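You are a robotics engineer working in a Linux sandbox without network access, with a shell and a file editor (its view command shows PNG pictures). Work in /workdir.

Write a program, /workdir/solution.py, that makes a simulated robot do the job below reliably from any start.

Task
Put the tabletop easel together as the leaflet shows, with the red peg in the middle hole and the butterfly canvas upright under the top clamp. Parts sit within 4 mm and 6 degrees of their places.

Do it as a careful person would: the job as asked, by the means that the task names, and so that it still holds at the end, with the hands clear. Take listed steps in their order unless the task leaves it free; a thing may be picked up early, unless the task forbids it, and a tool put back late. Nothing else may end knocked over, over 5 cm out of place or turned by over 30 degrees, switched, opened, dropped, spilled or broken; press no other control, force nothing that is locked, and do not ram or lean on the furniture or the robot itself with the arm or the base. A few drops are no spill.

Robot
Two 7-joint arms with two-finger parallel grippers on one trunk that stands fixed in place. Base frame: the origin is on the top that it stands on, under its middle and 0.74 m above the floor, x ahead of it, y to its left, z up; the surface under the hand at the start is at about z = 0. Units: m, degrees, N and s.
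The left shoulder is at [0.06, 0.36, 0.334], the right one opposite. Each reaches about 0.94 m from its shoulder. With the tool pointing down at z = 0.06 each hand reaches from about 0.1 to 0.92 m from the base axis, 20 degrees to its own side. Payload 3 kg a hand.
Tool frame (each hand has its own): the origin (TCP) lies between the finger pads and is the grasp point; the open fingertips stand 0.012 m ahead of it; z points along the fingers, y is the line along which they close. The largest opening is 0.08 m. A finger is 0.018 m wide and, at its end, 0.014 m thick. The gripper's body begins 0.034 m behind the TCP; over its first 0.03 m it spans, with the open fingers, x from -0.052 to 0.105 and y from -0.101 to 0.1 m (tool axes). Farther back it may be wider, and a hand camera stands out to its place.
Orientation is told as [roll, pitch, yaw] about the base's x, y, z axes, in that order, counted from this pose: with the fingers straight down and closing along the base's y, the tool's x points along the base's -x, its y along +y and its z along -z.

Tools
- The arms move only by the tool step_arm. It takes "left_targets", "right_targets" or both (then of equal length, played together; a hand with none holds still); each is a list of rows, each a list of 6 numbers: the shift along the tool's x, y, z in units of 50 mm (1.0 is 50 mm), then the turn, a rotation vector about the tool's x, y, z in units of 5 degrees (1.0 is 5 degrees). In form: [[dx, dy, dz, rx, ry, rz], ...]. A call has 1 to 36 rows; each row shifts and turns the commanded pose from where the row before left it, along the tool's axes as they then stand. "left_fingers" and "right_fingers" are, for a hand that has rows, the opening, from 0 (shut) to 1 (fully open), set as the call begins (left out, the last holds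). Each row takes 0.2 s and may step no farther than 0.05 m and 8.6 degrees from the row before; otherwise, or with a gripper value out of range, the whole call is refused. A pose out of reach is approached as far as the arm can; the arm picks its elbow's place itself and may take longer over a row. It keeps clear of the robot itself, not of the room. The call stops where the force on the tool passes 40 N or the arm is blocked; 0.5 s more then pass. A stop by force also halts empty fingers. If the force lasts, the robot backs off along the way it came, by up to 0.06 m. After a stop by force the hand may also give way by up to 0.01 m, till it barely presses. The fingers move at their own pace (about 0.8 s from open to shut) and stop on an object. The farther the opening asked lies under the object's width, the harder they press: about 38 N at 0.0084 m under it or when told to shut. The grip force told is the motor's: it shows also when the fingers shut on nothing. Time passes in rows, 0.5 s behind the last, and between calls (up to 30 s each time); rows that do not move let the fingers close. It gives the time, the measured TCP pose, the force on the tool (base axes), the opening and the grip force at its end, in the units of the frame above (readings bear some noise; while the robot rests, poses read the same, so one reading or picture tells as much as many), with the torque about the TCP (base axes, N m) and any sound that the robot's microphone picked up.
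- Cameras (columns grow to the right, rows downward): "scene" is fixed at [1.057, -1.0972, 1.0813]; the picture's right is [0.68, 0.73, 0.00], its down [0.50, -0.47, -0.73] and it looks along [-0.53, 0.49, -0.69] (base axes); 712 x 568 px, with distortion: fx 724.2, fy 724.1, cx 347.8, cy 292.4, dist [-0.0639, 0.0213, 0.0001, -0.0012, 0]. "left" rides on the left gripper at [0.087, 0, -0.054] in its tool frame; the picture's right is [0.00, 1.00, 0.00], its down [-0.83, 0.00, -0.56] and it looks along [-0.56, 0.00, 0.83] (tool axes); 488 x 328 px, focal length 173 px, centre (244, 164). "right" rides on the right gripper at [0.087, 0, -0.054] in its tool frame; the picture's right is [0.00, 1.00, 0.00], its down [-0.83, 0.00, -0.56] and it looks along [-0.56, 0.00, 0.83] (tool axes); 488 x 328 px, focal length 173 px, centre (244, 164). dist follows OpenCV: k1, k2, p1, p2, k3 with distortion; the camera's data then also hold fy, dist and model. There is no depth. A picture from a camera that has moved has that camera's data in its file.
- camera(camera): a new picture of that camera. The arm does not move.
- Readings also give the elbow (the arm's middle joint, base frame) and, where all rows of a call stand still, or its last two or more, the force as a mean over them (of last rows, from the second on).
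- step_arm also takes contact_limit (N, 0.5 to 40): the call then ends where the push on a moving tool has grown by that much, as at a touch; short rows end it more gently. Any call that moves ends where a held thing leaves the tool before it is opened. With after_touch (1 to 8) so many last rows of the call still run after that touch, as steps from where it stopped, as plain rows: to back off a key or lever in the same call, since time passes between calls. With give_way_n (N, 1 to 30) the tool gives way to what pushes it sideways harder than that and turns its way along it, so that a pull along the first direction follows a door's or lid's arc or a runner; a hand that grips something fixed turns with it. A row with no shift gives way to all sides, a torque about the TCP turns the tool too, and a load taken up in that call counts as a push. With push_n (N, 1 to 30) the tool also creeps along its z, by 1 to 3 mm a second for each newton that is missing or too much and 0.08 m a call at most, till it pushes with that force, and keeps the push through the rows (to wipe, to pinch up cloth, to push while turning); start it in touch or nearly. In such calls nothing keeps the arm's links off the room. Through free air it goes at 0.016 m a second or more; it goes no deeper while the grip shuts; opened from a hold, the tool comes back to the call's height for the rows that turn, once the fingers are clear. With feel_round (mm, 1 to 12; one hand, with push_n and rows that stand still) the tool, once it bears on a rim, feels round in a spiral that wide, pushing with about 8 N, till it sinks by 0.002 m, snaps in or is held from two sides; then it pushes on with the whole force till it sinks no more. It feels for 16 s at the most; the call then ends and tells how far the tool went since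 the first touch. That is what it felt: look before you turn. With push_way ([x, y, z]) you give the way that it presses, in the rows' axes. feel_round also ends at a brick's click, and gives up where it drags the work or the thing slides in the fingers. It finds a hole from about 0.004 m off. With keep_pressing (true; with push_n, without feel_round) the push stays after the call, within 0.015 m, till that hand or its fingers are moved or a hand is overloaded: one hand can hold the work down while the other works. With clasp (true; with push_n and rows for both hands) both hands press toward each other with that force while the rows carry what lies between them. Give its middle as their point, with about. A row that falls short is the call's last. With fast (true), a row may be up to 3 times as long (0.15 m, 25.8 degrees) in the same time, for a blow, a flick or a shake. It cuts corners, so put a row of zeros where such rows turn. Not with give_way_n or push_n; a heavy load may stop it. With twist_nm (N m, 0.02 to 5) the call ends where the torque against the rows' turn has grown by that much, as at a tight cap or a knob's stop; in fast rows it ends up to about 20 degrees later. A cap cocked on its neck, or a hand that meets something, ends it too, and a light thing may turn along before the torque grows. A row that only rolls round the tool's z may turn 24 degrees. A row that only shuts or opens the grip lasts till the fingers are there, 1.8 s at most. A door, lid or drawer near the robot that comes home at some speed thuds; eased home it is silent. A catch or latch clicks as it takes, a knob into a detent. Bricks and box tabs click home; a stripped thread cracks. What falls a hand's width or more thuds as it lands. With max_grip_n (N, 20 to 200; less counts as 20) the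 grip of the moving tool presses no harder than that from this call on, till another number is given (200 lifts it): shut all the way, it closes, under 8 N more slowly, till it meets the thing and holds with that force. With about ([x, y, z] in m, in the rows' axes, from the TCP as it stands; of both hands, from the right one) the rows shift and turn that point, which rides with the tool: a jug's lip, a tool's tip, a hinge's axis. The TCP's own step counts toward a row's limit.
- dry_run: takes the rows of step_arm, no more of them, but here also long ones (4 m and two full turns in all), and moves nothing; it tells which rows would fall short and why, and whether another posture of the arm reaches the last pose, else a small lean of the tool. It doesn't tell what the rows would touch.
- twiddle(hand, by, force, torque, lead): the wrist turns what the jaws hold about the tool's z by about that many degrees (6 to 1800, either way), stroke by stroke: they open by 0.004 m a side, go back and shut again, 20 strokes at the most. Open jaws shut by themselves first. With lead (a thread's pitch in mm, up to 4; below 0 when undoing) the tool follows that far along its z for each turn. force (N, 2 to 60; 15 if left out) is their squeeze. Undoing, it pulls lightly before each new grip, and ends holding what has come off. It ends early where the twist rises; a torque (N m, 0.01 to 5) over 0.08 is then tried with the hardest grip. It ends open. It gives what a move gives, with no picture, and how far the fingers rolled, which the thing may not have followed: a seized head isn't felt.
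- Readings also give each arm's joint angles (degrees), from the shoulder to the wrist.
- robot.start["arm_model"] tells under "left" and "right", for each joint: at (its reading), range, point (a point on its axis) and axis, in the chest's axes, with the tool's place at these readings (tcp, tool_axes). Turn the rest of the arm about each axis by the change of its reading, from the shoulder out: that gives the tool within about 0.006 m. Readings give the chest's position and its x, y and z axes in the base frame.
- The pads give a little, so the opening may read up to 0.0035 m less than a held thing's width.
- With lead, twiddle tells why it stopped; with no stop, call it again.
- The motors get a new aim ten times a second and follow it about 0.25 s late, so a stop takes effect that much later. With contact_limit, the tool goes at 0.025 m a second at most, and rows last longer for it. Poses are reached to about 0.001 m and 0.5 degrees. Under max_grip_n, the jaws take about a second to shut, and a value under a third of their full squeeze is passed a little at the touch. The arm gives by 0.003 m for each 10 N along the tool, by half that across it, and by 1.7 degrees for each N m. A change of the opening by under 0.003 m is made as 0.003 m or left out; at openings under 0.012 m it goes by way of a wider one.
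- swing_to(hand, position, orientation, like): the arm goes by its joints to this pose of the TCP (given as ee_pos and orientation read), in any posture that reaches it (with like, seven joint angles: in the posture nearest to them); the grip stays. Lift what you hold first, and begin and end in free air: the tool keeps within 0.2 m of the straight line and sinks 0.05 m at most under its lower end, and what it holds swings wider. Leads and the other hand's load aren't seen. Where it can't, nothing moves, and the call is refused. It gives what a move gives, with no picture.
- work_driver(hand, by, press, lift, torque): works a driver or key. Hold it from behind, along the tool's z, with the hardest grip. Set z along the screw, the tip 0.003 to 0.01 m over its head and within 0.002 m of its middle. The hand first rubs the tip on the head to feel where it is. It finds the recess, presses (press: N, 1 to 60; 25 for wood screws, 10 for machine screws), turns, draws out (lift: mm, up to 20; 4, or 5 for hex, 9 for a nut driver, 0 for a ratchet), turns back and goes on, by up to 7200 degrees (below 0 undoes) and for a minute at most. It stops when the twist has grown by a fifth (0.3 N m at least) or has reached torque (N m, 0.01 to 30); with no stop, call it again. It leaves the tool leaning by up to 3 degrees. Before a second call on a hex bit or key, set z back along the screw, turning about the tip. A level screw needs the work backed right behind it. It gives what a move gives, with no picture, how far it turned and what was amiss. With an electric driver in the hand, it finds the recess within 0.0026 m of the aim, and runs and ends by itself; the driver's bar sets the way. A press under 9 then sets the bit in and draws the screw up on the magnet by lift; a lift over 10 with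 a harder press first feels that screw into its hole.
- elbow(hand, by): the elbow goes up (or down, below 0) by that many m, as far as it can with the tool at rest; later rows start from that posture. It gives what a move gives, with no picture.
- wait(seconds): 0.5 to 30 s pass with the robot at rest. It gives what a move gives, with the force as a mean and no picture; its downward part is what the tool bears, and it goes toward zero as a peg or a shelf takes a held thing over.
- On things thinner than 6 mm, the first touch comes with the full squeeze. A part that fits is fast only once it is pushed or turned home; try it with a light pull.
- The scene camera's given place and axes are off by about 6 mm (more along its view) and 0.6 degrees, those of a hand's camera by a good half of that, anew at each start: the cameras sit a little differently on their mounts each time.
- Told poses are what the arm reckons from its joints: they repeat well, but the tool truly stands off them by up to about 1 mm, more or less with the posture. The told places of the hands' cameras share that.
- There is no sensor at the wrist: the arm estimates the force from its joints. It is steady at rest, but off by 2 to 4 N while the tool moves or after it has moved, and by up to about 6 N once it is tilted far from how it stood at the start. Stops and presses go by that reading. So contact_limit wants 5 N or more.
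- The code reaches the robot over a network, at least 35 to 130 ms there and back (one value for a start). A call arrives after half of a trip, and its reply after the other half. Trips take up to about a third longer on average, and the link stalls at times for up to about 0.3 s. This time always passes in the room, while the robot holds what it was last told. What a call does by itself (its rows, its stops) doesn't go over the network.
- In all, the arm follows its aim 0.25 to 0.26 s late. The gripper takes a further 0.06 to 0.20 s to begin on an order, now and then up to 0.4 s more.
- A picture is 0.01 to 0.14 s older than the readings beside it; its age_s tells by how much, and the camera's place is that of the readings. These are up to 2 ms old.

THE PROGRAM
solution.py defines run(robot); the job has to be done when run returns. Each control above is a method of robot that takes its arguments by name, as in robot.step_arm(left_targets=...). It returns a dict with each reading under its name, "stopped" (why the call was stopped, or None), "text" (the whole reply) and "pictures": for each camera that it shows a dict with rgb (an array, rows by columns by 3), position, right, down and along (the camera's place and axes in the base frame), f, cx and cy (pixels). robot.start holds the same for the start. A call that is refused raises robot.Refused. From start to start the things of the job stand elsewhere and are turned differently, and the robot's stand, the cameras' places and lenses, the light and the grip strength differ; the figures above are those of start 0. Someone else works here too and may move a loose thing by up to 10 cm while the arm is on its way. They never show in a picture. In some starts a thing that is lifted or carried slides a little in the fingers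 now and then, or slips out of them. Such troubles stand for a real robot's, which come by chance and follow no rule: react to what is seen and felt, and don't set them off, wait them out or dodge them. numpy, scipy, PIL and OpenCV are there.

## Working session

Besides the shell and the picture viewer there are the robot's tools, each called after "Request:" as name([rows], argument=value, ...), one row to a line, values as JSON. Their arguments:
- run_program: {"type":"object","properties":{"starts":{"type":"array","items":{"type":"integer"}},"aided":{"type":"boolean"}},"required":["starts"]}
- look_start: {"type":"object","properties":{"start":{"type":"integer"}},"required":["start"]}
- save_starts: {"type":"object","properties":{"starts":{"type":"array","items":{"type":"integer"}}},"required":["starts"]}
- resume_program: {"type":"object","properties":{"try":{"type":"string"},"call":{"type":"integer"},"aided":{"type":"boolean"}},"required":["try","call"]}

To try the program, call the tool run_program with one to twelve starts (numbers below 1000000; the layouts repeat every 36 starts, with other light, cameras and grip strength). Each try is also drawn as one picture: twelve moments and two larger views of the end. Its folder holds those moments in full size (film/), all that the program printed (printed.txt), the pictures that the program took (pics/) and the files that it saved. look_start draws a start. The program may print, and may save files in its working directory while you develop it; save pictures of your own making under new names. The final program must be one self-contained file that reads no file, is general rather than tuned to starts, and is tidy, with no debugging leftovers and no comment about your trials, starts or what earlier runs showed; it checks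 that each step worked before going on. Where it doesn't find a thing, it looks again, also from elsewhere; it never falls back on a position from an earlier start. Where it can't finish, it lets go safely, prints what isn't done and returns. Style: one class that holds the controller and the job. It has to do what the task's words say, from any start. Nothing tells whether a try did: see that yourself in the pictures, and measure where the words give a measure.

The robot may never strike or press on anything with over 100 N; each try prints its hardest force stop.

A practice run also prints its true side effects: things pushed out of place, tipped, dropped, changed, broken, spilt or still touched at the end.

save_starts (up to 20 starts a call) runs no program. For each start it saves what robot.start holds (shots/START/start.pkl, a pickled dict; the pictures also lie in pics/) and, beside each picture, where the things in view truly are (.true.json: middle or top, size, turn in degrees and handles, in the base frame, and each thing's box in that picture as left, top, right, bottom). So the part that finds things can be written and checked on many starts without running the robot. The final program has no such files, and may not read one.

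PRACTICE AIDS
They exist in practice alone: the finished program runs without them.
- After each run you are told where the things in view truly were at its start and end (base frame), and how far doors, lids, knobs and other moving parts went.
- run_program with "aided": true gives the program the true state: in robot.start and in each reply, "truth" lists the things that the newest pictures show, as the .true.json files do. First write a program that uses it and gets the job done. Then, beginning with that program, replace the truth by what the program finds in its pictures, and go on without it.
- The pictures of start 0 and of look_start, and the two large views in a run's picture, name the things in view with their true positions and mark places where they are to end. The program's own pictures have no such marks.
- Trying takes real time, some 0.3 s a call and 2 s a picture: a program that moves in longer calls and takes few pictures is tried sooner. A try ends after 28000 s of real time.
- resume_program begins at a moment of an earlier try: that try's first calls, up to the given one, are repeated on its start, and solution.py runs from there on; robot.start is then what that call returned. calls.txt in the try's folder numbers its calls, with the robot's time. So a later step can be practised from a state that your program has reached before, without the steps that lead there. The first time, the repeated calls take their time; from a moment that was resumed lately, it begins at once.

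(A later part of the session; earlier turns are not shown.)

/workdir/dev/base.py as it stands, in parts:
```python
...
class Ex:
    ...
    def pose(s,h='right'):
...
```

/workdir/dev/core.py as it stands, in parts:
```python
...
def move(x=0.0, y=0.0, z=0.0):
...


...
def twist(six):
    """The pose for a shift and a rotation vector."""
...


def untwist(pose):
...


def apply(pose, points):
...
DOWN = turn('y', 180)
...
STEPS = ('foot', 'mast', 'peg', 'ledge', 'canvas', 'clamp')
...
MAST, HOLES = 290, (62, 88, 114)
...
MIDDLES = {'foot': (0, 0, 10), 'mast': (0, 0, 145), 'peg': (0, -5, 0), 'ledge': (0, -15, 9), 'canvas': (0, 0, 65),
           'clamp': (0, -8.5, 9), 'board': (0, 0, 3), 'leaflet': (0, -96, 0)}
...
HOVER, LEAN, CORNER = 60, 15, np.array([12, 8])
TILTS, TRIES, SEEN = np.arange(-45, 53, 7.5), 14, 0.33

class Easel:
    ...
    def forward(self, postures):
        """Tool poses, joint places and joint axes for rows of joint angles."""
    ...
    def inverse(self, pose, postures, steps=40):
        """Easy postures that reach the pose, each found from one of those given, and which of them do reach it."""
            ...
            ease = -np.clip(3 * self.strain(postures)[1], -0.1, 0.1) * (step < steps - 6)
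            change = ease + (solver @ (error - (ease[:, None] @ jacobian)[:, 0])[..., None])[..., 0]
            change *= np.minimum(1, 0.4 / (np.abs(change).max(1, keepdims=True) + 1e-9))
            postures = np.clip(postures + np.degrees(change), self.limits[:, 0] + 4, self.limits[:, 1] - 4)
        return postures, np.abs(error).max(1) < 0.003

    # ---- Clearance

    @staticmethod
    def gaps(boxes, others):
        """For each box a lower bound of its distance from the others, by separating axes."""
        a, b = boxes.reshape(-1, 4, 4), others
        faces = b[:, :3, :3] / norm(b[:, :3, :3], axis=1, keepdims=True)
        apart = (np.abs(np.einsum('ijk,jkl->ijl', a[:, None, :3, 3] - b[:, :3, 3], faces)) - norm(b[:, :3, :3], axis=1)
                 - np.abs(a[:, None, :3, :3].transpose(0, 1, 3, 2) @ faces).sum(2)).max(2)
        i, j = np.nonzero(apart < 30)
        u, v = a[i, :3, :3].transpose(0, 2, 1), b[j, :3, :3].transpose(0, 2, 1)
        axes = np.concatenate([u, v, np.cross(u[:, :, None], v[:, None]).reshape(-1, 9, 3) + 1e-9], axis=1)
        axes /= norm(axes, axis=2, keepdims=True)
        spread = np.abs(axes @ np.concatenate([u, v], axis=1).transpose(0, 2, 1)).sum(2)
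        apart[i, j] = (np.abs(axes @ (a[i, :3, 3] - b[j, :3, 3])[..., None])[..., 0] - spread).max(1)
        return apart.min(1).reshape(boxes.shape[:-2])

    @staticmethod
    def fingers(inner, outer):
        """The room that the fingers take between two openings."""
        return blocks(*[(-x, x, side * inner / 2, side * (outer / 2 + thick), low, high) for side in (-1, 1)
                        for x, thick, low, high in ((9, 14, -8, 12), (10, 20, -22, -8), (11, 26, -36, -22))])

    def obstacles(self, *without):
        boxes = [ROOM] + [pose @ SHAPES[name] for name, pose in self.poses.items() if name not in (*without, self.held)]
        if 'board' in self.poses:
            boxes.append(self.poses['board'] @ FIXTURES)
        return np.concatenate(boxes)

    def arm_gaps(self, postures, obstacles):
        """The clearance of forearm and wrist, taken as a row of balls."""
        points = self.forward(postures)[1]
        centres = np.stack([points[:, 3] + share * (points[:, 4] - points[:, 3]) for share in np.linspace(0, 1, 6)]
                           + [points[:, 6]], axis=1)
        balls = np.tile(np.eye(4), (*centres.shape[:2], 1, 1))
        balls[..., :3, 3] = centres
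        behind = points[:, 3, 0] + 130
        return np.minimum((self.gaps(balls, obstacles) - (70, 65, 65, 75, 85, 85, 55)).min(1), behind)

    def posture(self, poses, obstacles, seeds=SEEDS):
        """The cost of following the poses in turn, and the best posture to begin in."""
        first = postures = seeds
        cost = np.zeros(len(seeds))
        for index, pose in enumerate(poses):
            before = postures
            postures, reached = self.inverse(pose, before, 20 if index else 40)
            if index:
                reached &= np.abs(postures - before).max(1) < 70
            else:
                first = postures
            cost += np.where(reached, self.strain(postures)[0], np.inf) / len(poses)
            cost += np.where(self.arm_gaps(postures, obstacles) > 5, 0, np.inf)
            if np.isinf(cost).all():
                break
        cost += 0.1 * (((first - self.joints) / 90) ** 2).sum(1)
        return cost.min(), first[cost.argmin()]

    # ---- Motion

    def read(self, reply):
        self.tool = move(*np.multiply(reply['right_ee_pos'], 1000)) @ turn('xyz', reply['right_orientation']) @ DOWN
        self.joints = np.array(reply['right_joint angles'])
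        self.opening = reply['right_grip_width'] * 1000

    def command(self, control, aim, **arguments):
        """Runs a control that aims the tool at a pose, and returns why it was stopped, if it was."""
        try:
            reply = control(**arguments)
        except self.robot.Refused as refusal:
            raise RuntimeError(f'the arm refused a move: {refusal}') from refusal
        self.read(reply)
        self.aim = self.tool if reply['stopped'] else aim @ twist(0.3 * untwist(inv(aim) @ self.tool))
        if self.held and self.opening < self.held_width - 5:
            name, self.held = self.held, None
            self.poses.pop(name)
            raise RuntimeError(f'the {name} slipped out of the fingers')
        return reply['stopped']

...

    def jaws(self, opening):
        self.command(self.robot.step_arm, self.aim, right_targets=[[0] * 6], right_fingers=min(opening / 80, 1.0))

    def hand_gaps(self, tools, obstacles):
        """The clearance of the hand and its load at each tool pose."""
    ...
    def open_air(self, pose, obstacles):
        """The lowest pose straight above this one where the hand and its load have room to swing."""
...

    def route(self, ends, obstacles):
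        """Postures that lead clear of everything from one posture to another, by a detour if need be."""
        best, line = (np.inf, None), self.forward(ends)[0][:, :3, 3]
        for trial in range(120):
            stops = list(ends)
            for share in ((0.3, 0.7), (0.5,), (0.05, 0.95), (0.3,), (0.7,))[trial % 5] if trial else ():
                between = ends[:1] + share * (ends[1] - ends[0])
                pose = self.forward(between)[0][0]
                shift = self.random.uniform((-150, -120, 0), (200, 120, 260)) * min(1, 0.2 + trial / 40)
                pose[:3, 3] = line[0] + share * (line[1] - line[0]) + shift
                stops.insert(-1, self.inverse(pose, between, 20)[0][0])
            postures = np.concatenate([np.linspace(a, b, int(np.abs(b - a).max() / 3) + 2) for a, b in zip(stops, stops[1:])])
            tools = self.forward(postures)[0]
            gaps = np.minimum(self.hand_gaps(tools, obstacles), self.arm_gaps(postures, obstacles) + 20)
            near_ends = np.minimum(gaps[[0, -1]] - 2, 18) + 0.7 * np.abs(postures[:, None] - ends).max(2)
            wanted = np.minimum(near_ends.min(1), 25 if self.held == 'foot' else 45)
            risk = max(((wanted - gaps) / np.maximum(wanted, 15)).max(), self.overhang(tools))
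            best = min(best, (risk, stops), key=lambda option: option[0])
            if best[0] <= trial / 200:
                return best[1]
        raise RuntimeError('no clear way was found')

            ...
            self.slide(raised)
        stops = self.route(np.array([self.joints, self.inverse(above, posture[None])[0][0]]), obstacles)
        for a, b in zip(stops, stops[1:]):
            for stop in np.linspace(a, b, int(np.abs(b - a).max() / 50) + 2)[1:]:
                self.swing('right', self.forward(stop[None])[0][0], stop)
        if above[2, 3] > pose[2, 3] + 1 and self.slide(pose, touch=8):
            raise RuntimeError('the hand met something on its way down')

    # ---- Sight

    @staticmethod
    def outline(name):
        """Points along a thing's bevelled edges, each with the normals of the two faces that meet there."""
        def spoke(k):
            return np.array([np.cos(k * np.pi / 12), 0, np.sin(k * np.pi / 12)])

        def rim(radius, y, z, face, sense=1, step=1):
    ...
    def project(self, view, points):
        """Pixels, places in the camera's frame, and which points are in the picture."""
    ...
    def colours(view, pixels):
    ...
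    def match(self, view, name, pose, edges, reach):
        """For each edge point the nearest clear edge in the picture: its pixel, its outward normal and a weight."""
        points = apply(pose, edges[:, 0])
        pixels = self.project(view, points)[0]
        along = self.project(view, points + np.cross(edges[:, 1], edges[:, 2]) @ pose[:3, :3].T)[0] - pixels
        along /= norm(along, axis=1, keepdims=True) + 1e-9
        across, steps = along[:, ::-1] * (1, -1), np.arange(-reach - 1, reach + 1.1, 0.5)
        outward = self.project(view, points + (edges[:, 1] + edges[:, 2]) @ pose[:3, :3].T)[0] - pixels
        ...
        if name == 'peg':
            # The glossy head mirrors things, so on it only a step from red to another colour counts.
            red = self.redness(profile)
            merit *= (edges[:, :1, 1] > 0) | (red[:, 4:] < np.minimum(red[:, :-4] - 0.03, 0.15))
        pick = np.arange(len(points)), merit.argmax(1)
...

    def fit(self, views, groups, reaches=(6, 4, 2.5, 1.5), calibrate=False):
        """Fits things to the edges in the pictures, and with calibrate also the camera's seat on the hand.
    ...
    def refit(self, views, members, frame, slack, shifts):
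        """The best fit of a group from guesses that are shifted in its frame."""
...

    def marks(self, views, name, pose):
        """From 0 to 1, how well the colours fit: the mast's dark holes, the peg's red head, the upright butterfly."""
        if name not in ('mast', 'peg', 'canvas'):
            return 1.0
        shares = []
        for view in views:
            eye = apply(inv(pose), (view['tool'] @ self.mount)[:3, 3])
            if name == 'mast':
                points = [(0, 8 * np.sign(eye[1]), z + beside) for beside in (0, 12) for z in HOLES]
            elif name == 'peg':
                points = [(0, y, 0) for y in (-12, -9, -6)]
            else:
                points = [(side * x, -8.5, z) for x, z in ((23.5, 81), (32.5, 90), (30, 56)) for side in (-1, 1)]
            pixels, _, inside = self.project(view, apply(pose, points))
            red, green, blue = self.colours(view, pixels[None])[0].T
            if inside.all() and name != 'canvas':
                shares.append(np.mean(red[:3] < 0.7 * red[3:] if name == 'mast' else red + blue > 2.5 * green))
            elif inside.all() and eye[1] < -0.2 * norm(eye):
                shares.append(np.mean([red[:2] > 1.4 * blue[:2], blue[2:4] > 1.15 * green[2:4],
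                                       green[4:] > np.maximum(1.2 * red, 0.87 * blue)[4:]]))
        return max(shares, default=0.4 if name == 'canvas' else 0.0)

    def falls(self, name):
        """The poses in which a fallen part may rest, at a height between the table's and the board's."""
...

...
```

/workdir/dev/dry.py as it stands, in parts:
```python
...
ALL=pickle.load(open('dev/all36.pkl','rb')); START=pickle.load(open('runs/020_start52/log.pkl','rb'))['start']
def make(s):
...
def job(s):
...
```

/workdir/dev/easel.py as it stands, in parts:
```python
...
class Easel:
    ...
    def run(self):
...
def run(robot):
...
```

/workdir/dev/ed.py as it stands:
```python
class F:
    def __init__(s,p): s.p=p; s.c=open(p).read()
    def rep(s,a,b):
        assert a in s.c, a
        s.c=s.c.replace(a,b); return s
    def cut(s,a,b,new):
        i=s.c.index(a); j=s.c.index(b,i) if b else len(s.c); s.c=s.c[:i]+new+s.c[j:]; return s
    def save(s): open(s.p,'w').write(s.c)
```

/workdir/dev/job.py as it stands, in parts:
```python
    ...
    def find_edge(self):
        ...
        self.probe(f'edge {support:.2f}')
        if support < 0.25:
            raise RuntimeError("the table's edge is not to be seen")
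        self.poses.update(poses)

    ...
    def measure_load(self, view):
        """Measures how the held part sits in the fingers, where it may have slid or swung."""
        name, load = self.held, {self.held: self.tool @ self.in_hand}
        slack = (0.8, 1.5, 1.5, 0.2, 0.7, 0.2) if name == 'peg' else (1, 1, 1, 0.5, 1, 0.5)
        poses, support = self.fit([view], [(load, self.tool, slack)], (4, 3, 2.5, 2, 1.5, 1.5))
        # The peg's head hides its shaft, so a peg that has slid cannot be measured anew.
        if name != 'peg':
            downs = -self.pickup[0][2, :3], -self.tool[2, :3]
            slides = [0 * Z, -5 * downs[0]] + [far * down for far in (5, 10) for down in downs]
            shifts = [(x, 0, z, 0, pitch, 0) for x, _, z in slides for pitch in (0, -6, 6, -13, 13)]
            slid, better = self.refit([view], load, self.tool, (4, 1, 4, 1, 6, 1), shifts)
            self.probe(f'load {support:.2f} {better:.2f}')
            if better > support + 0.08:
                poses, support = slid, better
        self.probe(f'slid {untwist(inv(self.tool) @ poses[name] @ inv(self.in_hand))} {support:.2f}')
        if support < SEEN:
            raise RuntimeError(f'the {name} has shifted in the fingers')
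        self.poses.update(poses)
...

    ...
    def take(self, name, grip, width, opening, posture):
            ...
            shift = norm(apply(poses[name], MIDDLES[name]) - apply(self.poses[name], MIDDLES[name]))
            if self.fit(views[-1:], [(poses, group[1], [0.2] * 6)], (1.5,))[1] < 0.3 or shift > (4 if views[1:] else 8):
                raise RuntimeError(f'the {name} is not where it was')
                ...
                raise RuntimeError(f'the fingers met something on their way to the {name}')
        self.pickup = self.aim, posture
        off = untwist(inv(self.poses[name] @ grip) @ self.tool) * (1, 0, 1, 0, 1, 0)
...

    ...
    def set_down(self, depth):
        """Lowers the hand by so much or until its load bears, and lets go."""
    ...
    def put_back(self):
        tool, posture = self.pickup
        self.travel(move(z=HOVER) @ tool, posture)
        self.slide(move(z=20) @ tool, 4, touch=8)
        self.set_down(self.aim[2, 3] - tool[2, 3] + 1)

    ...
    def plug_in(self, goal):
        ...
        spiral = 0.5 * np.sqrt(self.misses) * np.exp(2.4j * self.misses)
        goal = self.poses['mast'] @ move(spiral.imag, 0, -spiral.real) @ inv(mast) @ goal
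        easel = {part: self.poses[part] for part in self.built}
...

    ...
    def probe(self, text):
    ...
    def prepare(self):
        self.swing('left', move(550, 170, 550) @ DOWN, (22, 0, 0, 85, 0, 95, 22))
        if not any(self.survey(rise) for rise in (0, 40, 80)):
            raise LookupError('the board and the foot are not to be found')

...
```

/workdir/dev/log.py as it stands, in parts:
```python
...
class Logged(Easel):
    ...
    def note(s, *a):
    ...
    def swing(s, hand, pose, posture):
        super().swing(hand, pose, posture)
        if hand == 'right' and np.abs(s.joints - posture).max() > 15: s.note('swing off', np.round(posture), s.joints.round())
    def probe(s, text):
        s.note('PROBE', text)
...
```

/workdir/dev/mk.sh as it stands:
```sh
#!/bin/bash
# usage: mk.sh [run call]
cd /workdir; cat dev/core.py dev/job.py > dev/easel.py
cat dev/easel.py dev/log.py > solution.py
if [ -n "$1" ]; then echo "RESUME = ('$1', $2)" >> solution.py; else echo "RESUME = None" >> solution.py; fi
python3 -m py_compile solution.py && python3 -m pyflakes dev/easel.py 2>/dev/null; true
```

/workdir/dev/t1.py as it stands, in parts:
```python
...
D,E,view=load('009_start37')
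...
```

```bash
cd /workdir && python3 - <<'E'
import sys; sys.path.insert(0,'dev')
from ed import F
f=F('dev/core.py')
f.cut("    def command(self, control","    def jaws(self",'''    def accept(self, reply, aim):
        """Takes in the reply to a move that aimed the tool at a pose, and returns why it was stopped, if it was."""
        self.read(reply)
        self.aim = self.tool if reply['stopped'] else aim @ twist(0.3 * untwist(inv(aim) @ self.tool))
        if self.held and self.opening < self.held_width - 5:
            name, self.held = self.held, None
            self.poses.pop(name)
            raise RuntimeError(f'the {name} slipped out of the fingers')
        return reply['stopped']

    def swing(self, hand, pose, posture):
        """Moves an arm by its joints, and tells whether it found a way."""
        angles = Rotation.from_matrix((pose @ DOWN)[:3, :3]).as_euler('xyz', degrees=True)
        try:
            reply = self.robot.swing_to(hand=hand, position=(pose[:3, 3] / 1000).tolist(), orientation=angles.tolist(),
                                        like=[float(angle) for angle in posture])
        except self.robot.Refused:
            return False
        if self.accept(reply, pose if hand == 'right' else self.aim):
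            raise RuntimeError(f'the {hand} arm was stopped on its way')
        return True

    def follow(self, poses, **options):
        """Steps the tool through poses, a row for each, and returns why it was stopped, if it was."""
        rows = [(untwist(inv(a) @ b) / (50, 50, 50, 5, 5, 5)).tolist() for a, b in zip([self.aim, *poses], poses)]
        for k in range(0, len(rows), 36):
            try:
                reply = self.robot.step_arm(right_targets=rows[k:k + 36], **options)
            except self.robot.Refused as refusal:
                raise RuntimeError(f'the arm refused a move: {refusal}') from refusal
            if self.accept(reply, poses[:k + 36][-1]):
                return reply['stopped']
        return ''

    def slide(self, goal, step=20.0, touch=None, about=(0, 0, 0)):
        """Moves a point of the tool straight to the goal, so many mm a row, and tells whether it was stopped."""
        start, way = self.aim @ move(*about), untwist(inv(self.aim @ move(*about)) @ goal @ move(*about))
        count = int(max(norm(goal[:3, 3] - self.aim[:3, 3]) / step, norm(way[3:]) / 6)) + 1
        poses = [start @ twist(way * (k + 1) / count) @ inv(move(*about)) for k in range(count)]
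        stopped = self.follow(poses, **({'contact_limit': touch} if touch else {}))
        if "row's line" in stopped:
            share = apply(inv(start) @ self.tool, about) @ way[:3] / (way[:3] @ way[:3] + 1e-6)
            self.aim = start @ twist(way * share) @ inv(move(*about))
        return bool(stopped)

''')
f.rep("self.command(self.robot.step_arm, self.aim, right_targets=[[0] * 6], right_fingers=min(opening / 80, 1.0))","self.follow([self.aim], right_fingers=min(opening / 80, 1.0))")
f.cut("    def route(self, ends","    # ---- Sight",'''    @staticmethod
    def between(start, end, step):
        """Postures on the way from one to another, the last included, at most a step apart."""
        return np.linspace(start, end, int(norm(end - start) / step) + 2)[1:]

    def rate(self, stops, obstacles):
        """The cost of a route, and by what share it lacks clearance. A load should stay low and well inside the table."""
        postures = np.concatenate([stops[:1]] + [self.between(a, b, 4) for a, b in zip(stops, stops[1:])])
        tools = self.forward(postures)[0]
        gaps = np.minimum(self.hand_gaps(tools, obstacles), self.arm_gaps(postures, obstacles) + 20)
        near_ends = np.minimum(gaps[[0, -1]] - 2, 18) + 0.6 * norm(postures[:, None] - stops[[0, -1]], axis=2)
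        wanted = np.minimum(near_ends.min(1), {None: 45, 'foot': 25}.get(self.held, 35))
        lack = np.maximum((wanted - gaps) / np.maximum(wanted, 15), 0)
        exposure = np.full(len(tools), 40.0)
        if self.held:
            x, _, z, _ = (tools @ self.in_hand @ (*MIDDLES[self.held], 1)).T
            exposure += z + 0.7 * np.maximum(x - self.poses['board'][0, 3], 0)
        return 10 * lack.max() + lack.sum() + exposure.sum() / 1000, lack.max()

    def route(self, start, end, obstacles):
        """Postures that lead clear of everything from one posture to another, found by shifting stops on the way."""
        stops = np.array([start + share * (end - start) for share in (0, 0.12, 0.5, 0.88, 1)])
        cost, lack = self.rate(stops, obstacles)
        if lack < 0.05 and not self.held:
            return [start, end]
        for trial in range(400):
            tried, (first, last) = stops.copy(), np.sort(self.random.integers(1, 4, 2))
            shift = move(*self.random.normal(0, self.random.choice((20, 50, 120)), 3))
            for k in range(first, last + 1):
                tried[k] = self.inverse(shift @ self.forward(stops[k][None])[0][0], stops[k][None], 10)[0][0]
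            cost, lack, stops = min((cost, lack, stops), (*self.rate(tried, obstacles), tried), key=lambda option: option[0])
            if lack < 0.1 + trial / 800 and trial >= (150 if self.held else 20):
                return stops
        raise RuntimeError('no clear way was found')

    def advance(self, start, end):
        """Takes the arm from one posture to the next: a load in slow rows, the empty hand in a swing."""
        tools = self.forward(self.between(start, end, 2))[0]
        if self.held or not self.swing('right', tools[-1], end):
            if 'force' in self.follow(tools):
                raise RuntimeError('the hand met something on its way')
            self.probe(f'advance {np.abs(self.joints - end).max():.0f}')
            if np.abs(self.joints - end).max() > 12:
                self.swing('right', tools[-1], end)
        if norm((self.tool - tools[-1])[:3, 3]) > 15:
            raise RuntimeError('the arm fell short on its way')

    def travel(self, pose, posture=None):
        """Rises to open air, moves the arm over and comes down to the pose."""
        obstacles = self.obstacles()
        if posture is None:
            cost, posture = self.posture([pose], obstacles)
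            if np.isinf(cost):
                raise RuntimeError('a pose is out of reach')
        raised, above = self.open_air(self.aim, obstacles), self.open_air(pose, obstacles)
        if raised[2, 3] > self.aim[2, 3] + 1:
            self.slide(raised)
        stops = self.route(self.joints, self.inverse(above, posture[None])[0][0], obstacles)
        stops = [stops[0], *np.concatenate([self.between(a, b, 70) for a, b in zip(stops, stops[1:])])]
        for start, end in zip(stops, stops[1:]):
            self.advance(start, end)
        if above[2, 3] > pose[2, 3] + 1 and self.slide(pose, touch=8):
            raise RuntimeError('the hand met something on its way down')

''')
f.cut("    def marks(self","    def falls(self",'''    def marks(self, views, name, pose):
        """From 0 to 1, how well the colours fit: the mast's dark holes, or the upright butterfly's spots and wings."""
        if name not in ('mast', 'canvas'):
            return 1.0
        shares = []
        for view in views:
            eye = apply(inv(pose), (view['tool'] @ self.mount)[:3, 3])
            if name == 'mast':
                points = [(0, 8 * np.sign(eye[1]), z + beside) for beside in (0, 12) for z in HOLES]
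            else:
                points = [(side * x, -8.5, z) for x, z in ((23.5, 81), (32.5, 90), (30, 56)) for side in (-1, 1)]
            pixels, _, inside = self.project(view, apply(pose, points))
            red, green, blue = self.colours(view, pixels[None])[0].T
            if inside.all() and name == 'mast':
                shares.append(np.mean(red[:3] < 0.7 * red[3:]))
            elif inside.all() and eye[1] < -0.2 * norm(eye):
                shares.append(np.mean([red[:2] > 1.4 * blue[:2], blue[2:4] > 1.15 * green[2:4],
                                       green[4:] > np.maximum(1.2 * red, 0.87 * blue)[4:]]))
        return max(shares, default=0.4 if name == 'canvas' else 0.0)

''')
f.rep("""            red = self.redness(profile)
""","""            red = profile @ (1, -2, 1) / (profile.sum(2) + 20)
""").rep("""    @staticmethod
    def redness(colours):
        return colours @ (1, -2, 1) / (colours.sum(-1) + 20)

""","").rep("np.arange(-45, 53, 7.5), 14, 0.33","np.arange(-45, 53, 7.5), 24, 0.36")
f.save()
f=F('dev/job.py')
f.cut("        name, load = self.held, {self.held","        self.probe(f'slid ","""        name, load = self.held, {self.held: self.tool @ self.in_hand}
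        if name == 'peg':
            poses, support = self.fit([view], [(load, self.tool @ move(z=9), (0.8, 1.5, 3, 0.2, 2.5, 0.2))], (8, 5, 3, 2, 1.5))
        else:
            poses, support = self.fit([view], [(load, self.tool, (1, 1, 1, 0.5, 1, 0.5))], (4, 3, 2.5, 2, 1.5, 1.5))
        downs = -(self.pickup[0] @ inv(self.in_hand))[2, :3], -self.tool[2, :3]
        for fars, pitches in (((0, 5, 11), (0, -6, 6, -13, 13)), ((0, 8, 16, 23), range(-40, 41, 8))):
            shifts = {(far * x, 0, far * z, 0, pitch, 0) for far in fars for x, _, z in downs for pitch in pitches}
            slid, better = self.refit([view], load, self.tool, (3, 1, 3, 1, 6, 1), shifts)
            self.probe(f'load {support:.2f} {better:.2f}')
            if better > support + 0.12:
                poses, support = slid, better
            if support > 0.55:
                break
""")
f.rep("(1.5,))[1] < 0.3 or","(1.5,))[1] < SEEN or")
f.rep("self.pickup = self.aim, posture","self.pickup = self.poses[name], posture")
f.rep("""        tool, posture = self.pickup
        self.travel(move(z=HOVER) @ tool, posture)""","""        tool, posture = self.pickup[0] @ inv(self.in_hand), self.pickup[1]
        self.travel(move(z=HOVER) @ tool, posture)""")
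f.rep("self.set_down(self.aim[2, 3] - tool[2, 3] + 1)","self.set_down(self.aim[2, 3] - tool[2, 3] + 1.5)")
f.rep("move(spiral.imag, 0, -spiral.real)","move(spiral.imag, 0, 0.6 - spiral.real)")
f.rep("if support < 0.25:\n            raise RuntimeError(\"the table","if support < 0.1:\n            raise RuntimeError(\"the table")
f.rep("        self.swing('left', move(550, 170, 550) @ DOWN, (22, 0, 0, 85, 0, 95, 22))\n","        if not self.swing('left', move(550, 170, 550) @ DOWN, (22, 0, 0, 85, 0, 95, 22)):\n            raise RuntimeError('the left arm cannot make way')\n")
f.save()
f=F('dev/log.py')
f.rep("""        super().swing(hand, pose, posture)
        if hand == 'right' and np.abs(s.joints - posture).max() > 15: s.note('swing off', np.round(posture), s.joints.round())
""","""        r = super().swing(hand, pose, posture)
        if not r: s.note('REFUSED', s.joints.round(), np.round(posture))
        elif hand == 'right' and np.abs(s.joints - posture).max() > 15: s.note('swing off', np.round(posture), s.joints.round())
        return r
    def route(s, a, b, obs):
        t = time.process_time(); r = super().route(a, b, obs)
        if len(r) > 2: s.note('route', s.held, np.round(s.rate(r, obs), 2).tolist(), s.forward(r)[0][:, :3, 3].round().astype(int).tolist(), round(time.process_time() - t, 1))
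        return r
""").rep("[:75]","[:110]").save()
E
dev/mk.sh; cat dev/dry.py; cat dev/t28.py
```

```text
"""Dry run of the whole job with a kinematic stand-in."""
from show import *
from multiprocessing import Pool
import io,contextlib
ALL=pickle.load(open('dev/all36.pkl','rb')); START=pickle.load(open('runs/020_start52/log.pkl','rb'))['start']
def make(s):
    E=Easel(Fake(START)); E.poses=dict(ALL[s]); edge=E.poses['table']; E.poses['table']=move(1200); E.out=[]; E.stray={}
    def swing(h,pose,q):
        if E.held:
            T=E.forward(np.linspace(E.joints,q,12))[0]@E.in_hand; x=(T@(*MIDDLES[E.held],1))[:,0].max()
            E.stray[E.held]=min(E.stray.get(E.held,999),edge[0,3]-x)
        if h=='right': E.tool=E.aim=pose; E.joints=np.array(q)
    def slide(goal,step=20,touch=None,about=0,push=None):
        if touch and E.held in ('mast','ledge','canvas','clamp') and E.built and E.held==STEPS[len(E.built)]:
            g=E.goals(E.held)[0][1]; p=(inv(g)@goal@E.in_hand)[:3,3]; h=p[2]
            if -12<h<-3 and norm(p[:2])<9: goal=move(*-h*g[:3,2])@goal; E.tool=E.aim=goal; return True
        if touch==10 and not E.held: w=(goal-E.aim)[:3,3]; E.true['canvas']=move(*w*(1-10/norm(w)))@E.poses['canvas']
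        q,ok=E.inverse(goal,E.joints[None])
        if not ok[0]: E.out.append(f'REACH{goal[:3,3].round()}{E.held}')
        E.joints=q[0]; E.tool=E.aim=goal
    take=E.take
    def tk(n,g,w,*a): E.w=w; take(n,g,w,*a)
    def jaws(o): E.opening=o or E.w
    park=E.park; E.true={}
    def pk(n):
        park(n); T=move(z=-50)@E.aim@E.in_hand; up=T[2,:3]; k=np.abs(up).argmax(); u=np.eye(3)[k]*np.sign(up[k])
        R=Rotation.align_vectors([Z],[T[:3,:3]@u])[0].as_matrix(); m=apply(T,MIDDLES[n]); T=T.copy(); T[:3,:3]=R@T[:3,:3]; T[:3,3]+=m-apply(T,MIDDLES[n])
        T[2,3]+=3-apply(T,E.edges[n][:,0])[:,2].min(); E.true[n]=T; E.out.append(f'park {n} {up.round().astype(int)}@{(inv(E.poses["board"])@T@(*MIDDLES[n],1))[:2].round()}')
    def find(n,rise=0): E.poses[n]=E.true[n]
    def fe(): E.poses['table']=edge; E.out.append('push')
    E.swing,E.slide,E.take,E.jaws,E.prepare,E.park,E.find,E.find_edge=swing,slide,tk,jaws,lambda:None,pk,find,fe
    E.look=lambda:{}; E.fit=lambda v,g,*a,**k:({n:p for x in g for n,p in x[0].items()},0.7)
    return E
def job(s):
    if ALL[s] is None: return ''
    E=make(s); t=time.process_time(); f=io.StringIO()
    with contextlib.redirect_stdout(f): E.run()
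    txt=f.getvalue().replace('The easel is put together.\n','')[:150]
    return f"{s} {[int(v) for v in E.stray.values()]} {time.process_time()-t:.0f}s {E.out or ''}{txt}".replace(', ',',')
if __name__=='__main__': print(' | '.join(Pool(2).map(job,[int(a) for a in sys.argv[1:]] or sorted(ALL))))
from t4 import *
from multiprocessing import Pool
def job(p):
    D=pickle.load(open(p,'rb')); shots=[x for x in (D.get('shots') or D['L'])[:6] if x.get('stage','survey')=='survey']
    if len(shots)<4: return int(p[14:16]),None,p
    R=Fake(D['start'],shots); E=Easel(R); R.E=E; views=[E.look() for _ in shots]; E.look_round=lambda o,r=0:views if len(o)==6 else views[1:5]; log=[]; E.probe=log.append; ok=E.survey(0)
    truth=sum([x['truth'] or [] for x in shots],[])
    bad=[f'{n}{err(n,T,truth).round()}' for n,T in E.poses.items() if n in STEPS and np.abs(err(n,T,truth)).max()>5]+[n for n in STEPS if n not in E.poses]
    m=[round(6*E.marks(views,'canvas',E.poses['canvas']@t),1) for t in TWINS['canvas'][::2]+TWINS['canvas'][1:2]]
    E.find_edge(); T=E.poses['table']
    return int(p[14:16]),dict(E.poses),f"{p[14:16]} {bad or ''} m{','.join(f'{x:g}' for x in m)} {log[-1][5:]} e{T[0,3]-E.poses['board'][0,3]:.0f} {untwist(T)[5]:.1f} x{T[0,3]:.0f}"
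if __name__=='__main__':
    r=sorted(Pool(2).map(job,glob.glob('runs/007*/survey.pkl')+glob.glob('runs/020*/log.pkl')+glob.glob('runs/026*/log.pkl')),key=lambda x:x[0])
    print(' | '.join(x[2] for x in r)); pickle.dump({x[0]:x[1] for x in r},open('dev/all36.pkl','wb'))
```

```bash
cd /workdir && python3 - <<'E'
import sys; sys.path.insert(0,'dev')
from ed import F
F('dev/core.py').rep("/ (50, 50, 50, 5, 5, 5)).tolist()","/ (50, 50, 50, 5, 5, 5)).round(6).tolist()").save()
f=F('dev/dry.py')
f.cut("    def swing(h,pose,q):","    def slide(","""    def advance(a,q):
        if E.held:
            T=E.forward(np.linspace(E.joints,q,12))[0]@E.in_hand; x=(T@(*MIDDLES[E.held],1))[:,0].max()
            E.stray[E.held]=min(E.stray.get(E.held,999),edge[0,3]-x)
        E.tool=E.aim=E.forward(q[None])[0][0]; E.joints=np.array(q)
    route=E.route; E.R=[]
    def rt(a,b,o):
        t=time.process_time(); r=route(a,b,o)
        if len(r)>2:
            P=np.concatenate([E.between(u,v,4) for u,v in zip(r,r[1:])]); T=E.forward(P)[0]
            z=np.median((T@E.in_hand@(*MIDDLES[E.held],1))[:,2]) if E.held else 0
            E.R.append((E.held or 'none',z,len(P),E.rate(r,o)[1],time.process_time()-t))
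        return r
    E.route=rt; E.advance=advance
""")
f.rep("E.swing,E.slide,E.take,E.jaws,E.prepare,E.park,E.find,E.find_edge=swing,slide","E.slide,E.take,E.jaws,E.prepare,E.park,E.find,E.find_edge=slide")
f.rep("""    return f"{s} {[int(v) for v in E.stray.values()]} {time.process_time()-t:.0f}s {E.out or ''}{txt}".replace(', ',',')
if __name__=='__main__': print(' | '.join(Pool(2).map(job,[int(a) for a in sys.argv[1:]] or sorted(ALL))))""","""    return f"{s} {E.out or ''}{txt}".replace(', ',',') if E.out or txt else '',E.R,E.stray
if __name__=='__main__':
    res=[r for r in Pool(2).map(job,[int(a) for a in sys.argv[1:]] or sorted(ALL)) if r]; print(' | '.join(r[0] for r in res if r[0]))
    for n in ('none',)+STEPS:
        a=np.array([x[1:] for r in res for x in r[1] if x[0]==n]).reshape(-1,4)*(1,1,100,1)
        if len(a): print(n,len(a),'z,len,lack%,cpu med',np.median(a,0),'max',a.max(0),'edge',np.percentile([r[2].get(n,0) for r in res],(0,50)))""")
f.save()
E
dev/mk.sh; export OMP_NUM_THREADS=1; time python3 dev/dry.py 36 40 44 48 52 56 60 64
```

```text
60 Stopped: 'clamp'. Not in place: peg,ledge,canvas,clamp.

none 28 z,len,lack%,cpu med [ 0.  52.   0.   0.4] max [  0.  106.   11.    1.2] edge [0. 0.]
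foot 8 z,len,lack%,cpu med [45.4 16.   0.   1.8] max [57.5 45.   0.3  2.8] edge [139.9 168.4]
mast 8 z,len,lack%,cpu med [174.3  55.    0.    2.9] max [225.   56.    6.9   3.1] edge [ 86.4 128.5]
peg 7 z,len,lack%,cpu med [90.8 65.   0.   3.3] max [118.6  68.    4.3   3.3] edge [  0.  128.3]
ledge 7 z,len,lack%,cpu med [153.7  32.    0.    2.2] max [189.   35.    2.7   2.5] edge [  0.  111.3]
canvas 7 z,len,lack%,cpu med [181.2  47.    6.3   2.7] max [242.3  55.   11.1   3. ] edge [  0.  107.2]
clamp 8 z,len,lack%,cpu med [96.9 48.   0.   2.8] max [189.2  64.    3.1   3.2] edge [ 43.2 120.6]
real	1m35.235s
user	3m2.883s
sys	0m0.402s
```

```bash
cd /workdir && cat > dev/t51.py <<'E'
from dry import *
for s in (40,48):
    E=make(s); rt=E.route
    def r2(a,b,o):
        r=rt(a,b,o)
        if E.held in ('canvas','peg','ledge'):
            P=np.concatenate([r[:1]]+[E.between(u,v,4) for u,v in zip(r,r[1:])]); T=E.forward(P)[0]; M=(T@E.in_hand@(*MIDDLES[E.held],1))[:,:3]
            k=np.linspace(0,len(P)-1,8).astype(int); print(E.held,M[k].round().astype(int).tolist(),E.hand_gaps(T[k],o).round().astype(int),(E.arm_gaps(P[k],o)+20).round().astype(int))
        return r
    E.route=r2; E.run()
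E
OMP_NUM_THREADS=1 python3 dev/t51.py | sed 's/, /,/g'
```

```text
peg [[361,-37,75],[372,-125,91],[360,-204,89],[334,-277,87],[326,-366,91],[319,-462,101],[302,-558,121],[394,-667,160]] [31 49 43 37 60 67 63 35] [ 98 123 117 102 120 123 128  85]
ledge [[410,-313,75],[355,-382,83],[295,-426,99],[314,-445,137],[329,-473,185],[343,-516,227],[348,-600,292],[344,-672,353]] [53 58 70 63 63 53 36 60] [113 112 120  99 112 112  80  85]
canvas [[224,-103,131],[232,-148,154],[271,-195,152],[310,-245,155],[362,-326,189],[383,-470,250],[341,-609,302],[347,-692,250]] [ 45  58  54  56  97 118  31  28] [ 81  74 151 169 173 153  78  66]
The easel is put together.
peg [[391,-132,76],[378,-237,94],[370,-303,103],[354,-368,113],[352,-431,121],[359,-500,132],[354,-575,148],[415,-667,160]] [40 43 43 42 55 91 83 35] [104 119 119 111 117 150 147  85]
ledge [[427,-320,76],[387,-328,73],[376,-343,96],[383,-365,133],[385,-389,166],[396,-493,223],[365,-596,284],[365,-672,353]] [45 46 59 73 92 77 32 60] [115 111 136 125 100 112  90  85]
canvas [[249,-189,131],[310,-222,239],[315,-278,207],[316,-327,163],[328,-396,155],[332,-522,195],[283,-653,229],[369,-692,250]] [45 64 60 41 56 80 31 28] [ 88  98 141 116 110 110  88  66]
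The easel is put together.
```

```bash
cd /workdir && python3 - <<'E'
import sys; sys.path.insert(0,'dev')
from ed import F
f=F('dev/core.py')
f.cut("    def route(self, start","    def advance(",'''    def route(self, start, end, obstacles):
        """Postures that lead clear of everything from one posture to another, found by shifting stops on the way."""
        def shifted(posture, shift):
            return self.inverse(move(*shift) @ self.forward(posture[None])[0][0], posture[None], 10)[0][0]

        stops = np.array([start + share * (end - start) for share in (0, 0.15, 0.5, 0.8, 1)])
        if self.held:
            heights = self.forward(stops)[0][:, 2, 3]
            stops[1:4] = [shifted(stops[k], (min(heights[[0, 4]]) - heights[k]) * Z) for k in (1, 2, 3)]
        cost, lack = self.rate(stops, obstacles)
        if lack < 0.05 and not self.held:
            return [start, end]
        for trial in range(500):
            tried, (first, last) = stops.copy(), np.sort(self.random.integers(1, 4, 2))
            shift = self.random.normal(0, self.random.choice((15, 40, 120)), 3)
            tried[first:last + 1] = [shifted(stop, shift) for stop in stops[first:last + 1]]
            cost, lack, stops = min((cost, lack, stops), (*self.rate(tried, obstacles), tried), key=lambda option: option[0])
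            if lack < 0.1 + trial / 1000 and trial >= (200 if self.held else 20):
                return stops
        raise RuntimeError('no clear way was found')

''').save()
E
dev/mk.sh; export OMP_NUM_THREADS=1; python3 dev/t51.py | sed 's/, /,/g'; python3 dev/dry.py 36 40 44 48 52 56 64 68
```

```text
peg [[361,-37,75],[328,-63,88],[346,-129,93],[365,-202,98],[385,-294,100],[407,-399,94],[407,-528,103],[394,-667,160]] [31 52 41 49 48 40 44 35] [ 98 106 121 126 122 120 118  85]
ledge [[410,-313,75],[387,-338,68],[367,-403,101],[335,-460,139],[304,-523,160],[276,-612,178],[315,-652,260],[344,-672,353]] [53 42 71 63 39 71 65 60] [113  99 125 101  81 101 103  85]
canvas [[224,-103,131],[257,-180,146],[284,-245,138],[301,-307,134],[299,-457,163],[212,-574,190],[265,-629,215],[347,-692,250]] [45 54 48 41 67 44 44 28] [ 81  76 151 148 153 108 104  66]
The easel is put together.
peg [[391,-132,76],[359,-279,95],[364,-314,91],[367,-355,87],[370,-426,83],[358,-524,83],[366,-609,106],[415,-667,160]] [40 51 37 38 48 60 40 35] [104 112 104 103 112 104 103  85]
ledge [[427,-320,76],[412,-326,67],[397,-377,80],[373,-445,106],[364,-494,148],[358,-535,201],[358,-592,265],[365,-672,353]] [45 38 48 56 46 44 35 60] [115 108 121 116  82  70  95  85]
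canvas [[249,-189,131],[252,-163,133],[289,-259,140],[290,-341,142],[319,-412,197],[325,-503,283],[347,-582,305],[369,-692,250]] [ 45  40  41  48  77 107  36  28] [ 88  67 116 107 132 111 101  66]
The easel is put together.

none 31 z,len,lack%,cpu med [ 0.  41.   0.   0.4] max [ 0.  81.  13.4  0.7] edge [0. 0.]
foot 8 z,len,lack%,cpu med [44.1 18.5  0.   2.6] max [51.6 62.   0.   4.7] edge [147.8 166.3]
mast 8 z,len,lack%,cpu med [237.   51.    0.    3.9] max [243.1  54.    4.2   4.2] edge [ -8.3 107.4]
peg 8 z,len,lack%,cpu med [88.1 61.5  0.2  4.5] max [95.  68.   5.2  4.8] edge [ 87.1 117.4]
ledge 8 z,len,lack%,cpu med [110.1  35.    0.    3.4] max [158.6  38.    0.2   3.5] edge [ 85.7 128.9]
canvas 8 z,len,lack%,cpu med [159.5  51.    0.    4.1] max [224.   55.   14.6   4.2] edge [107.8 176.2]
clamp 8 z,len,lack%,cpu med [103.2  48.    0.    4.2] max [200.1  62.    1.7   4.9] edge [ 60.7 124.1]
```

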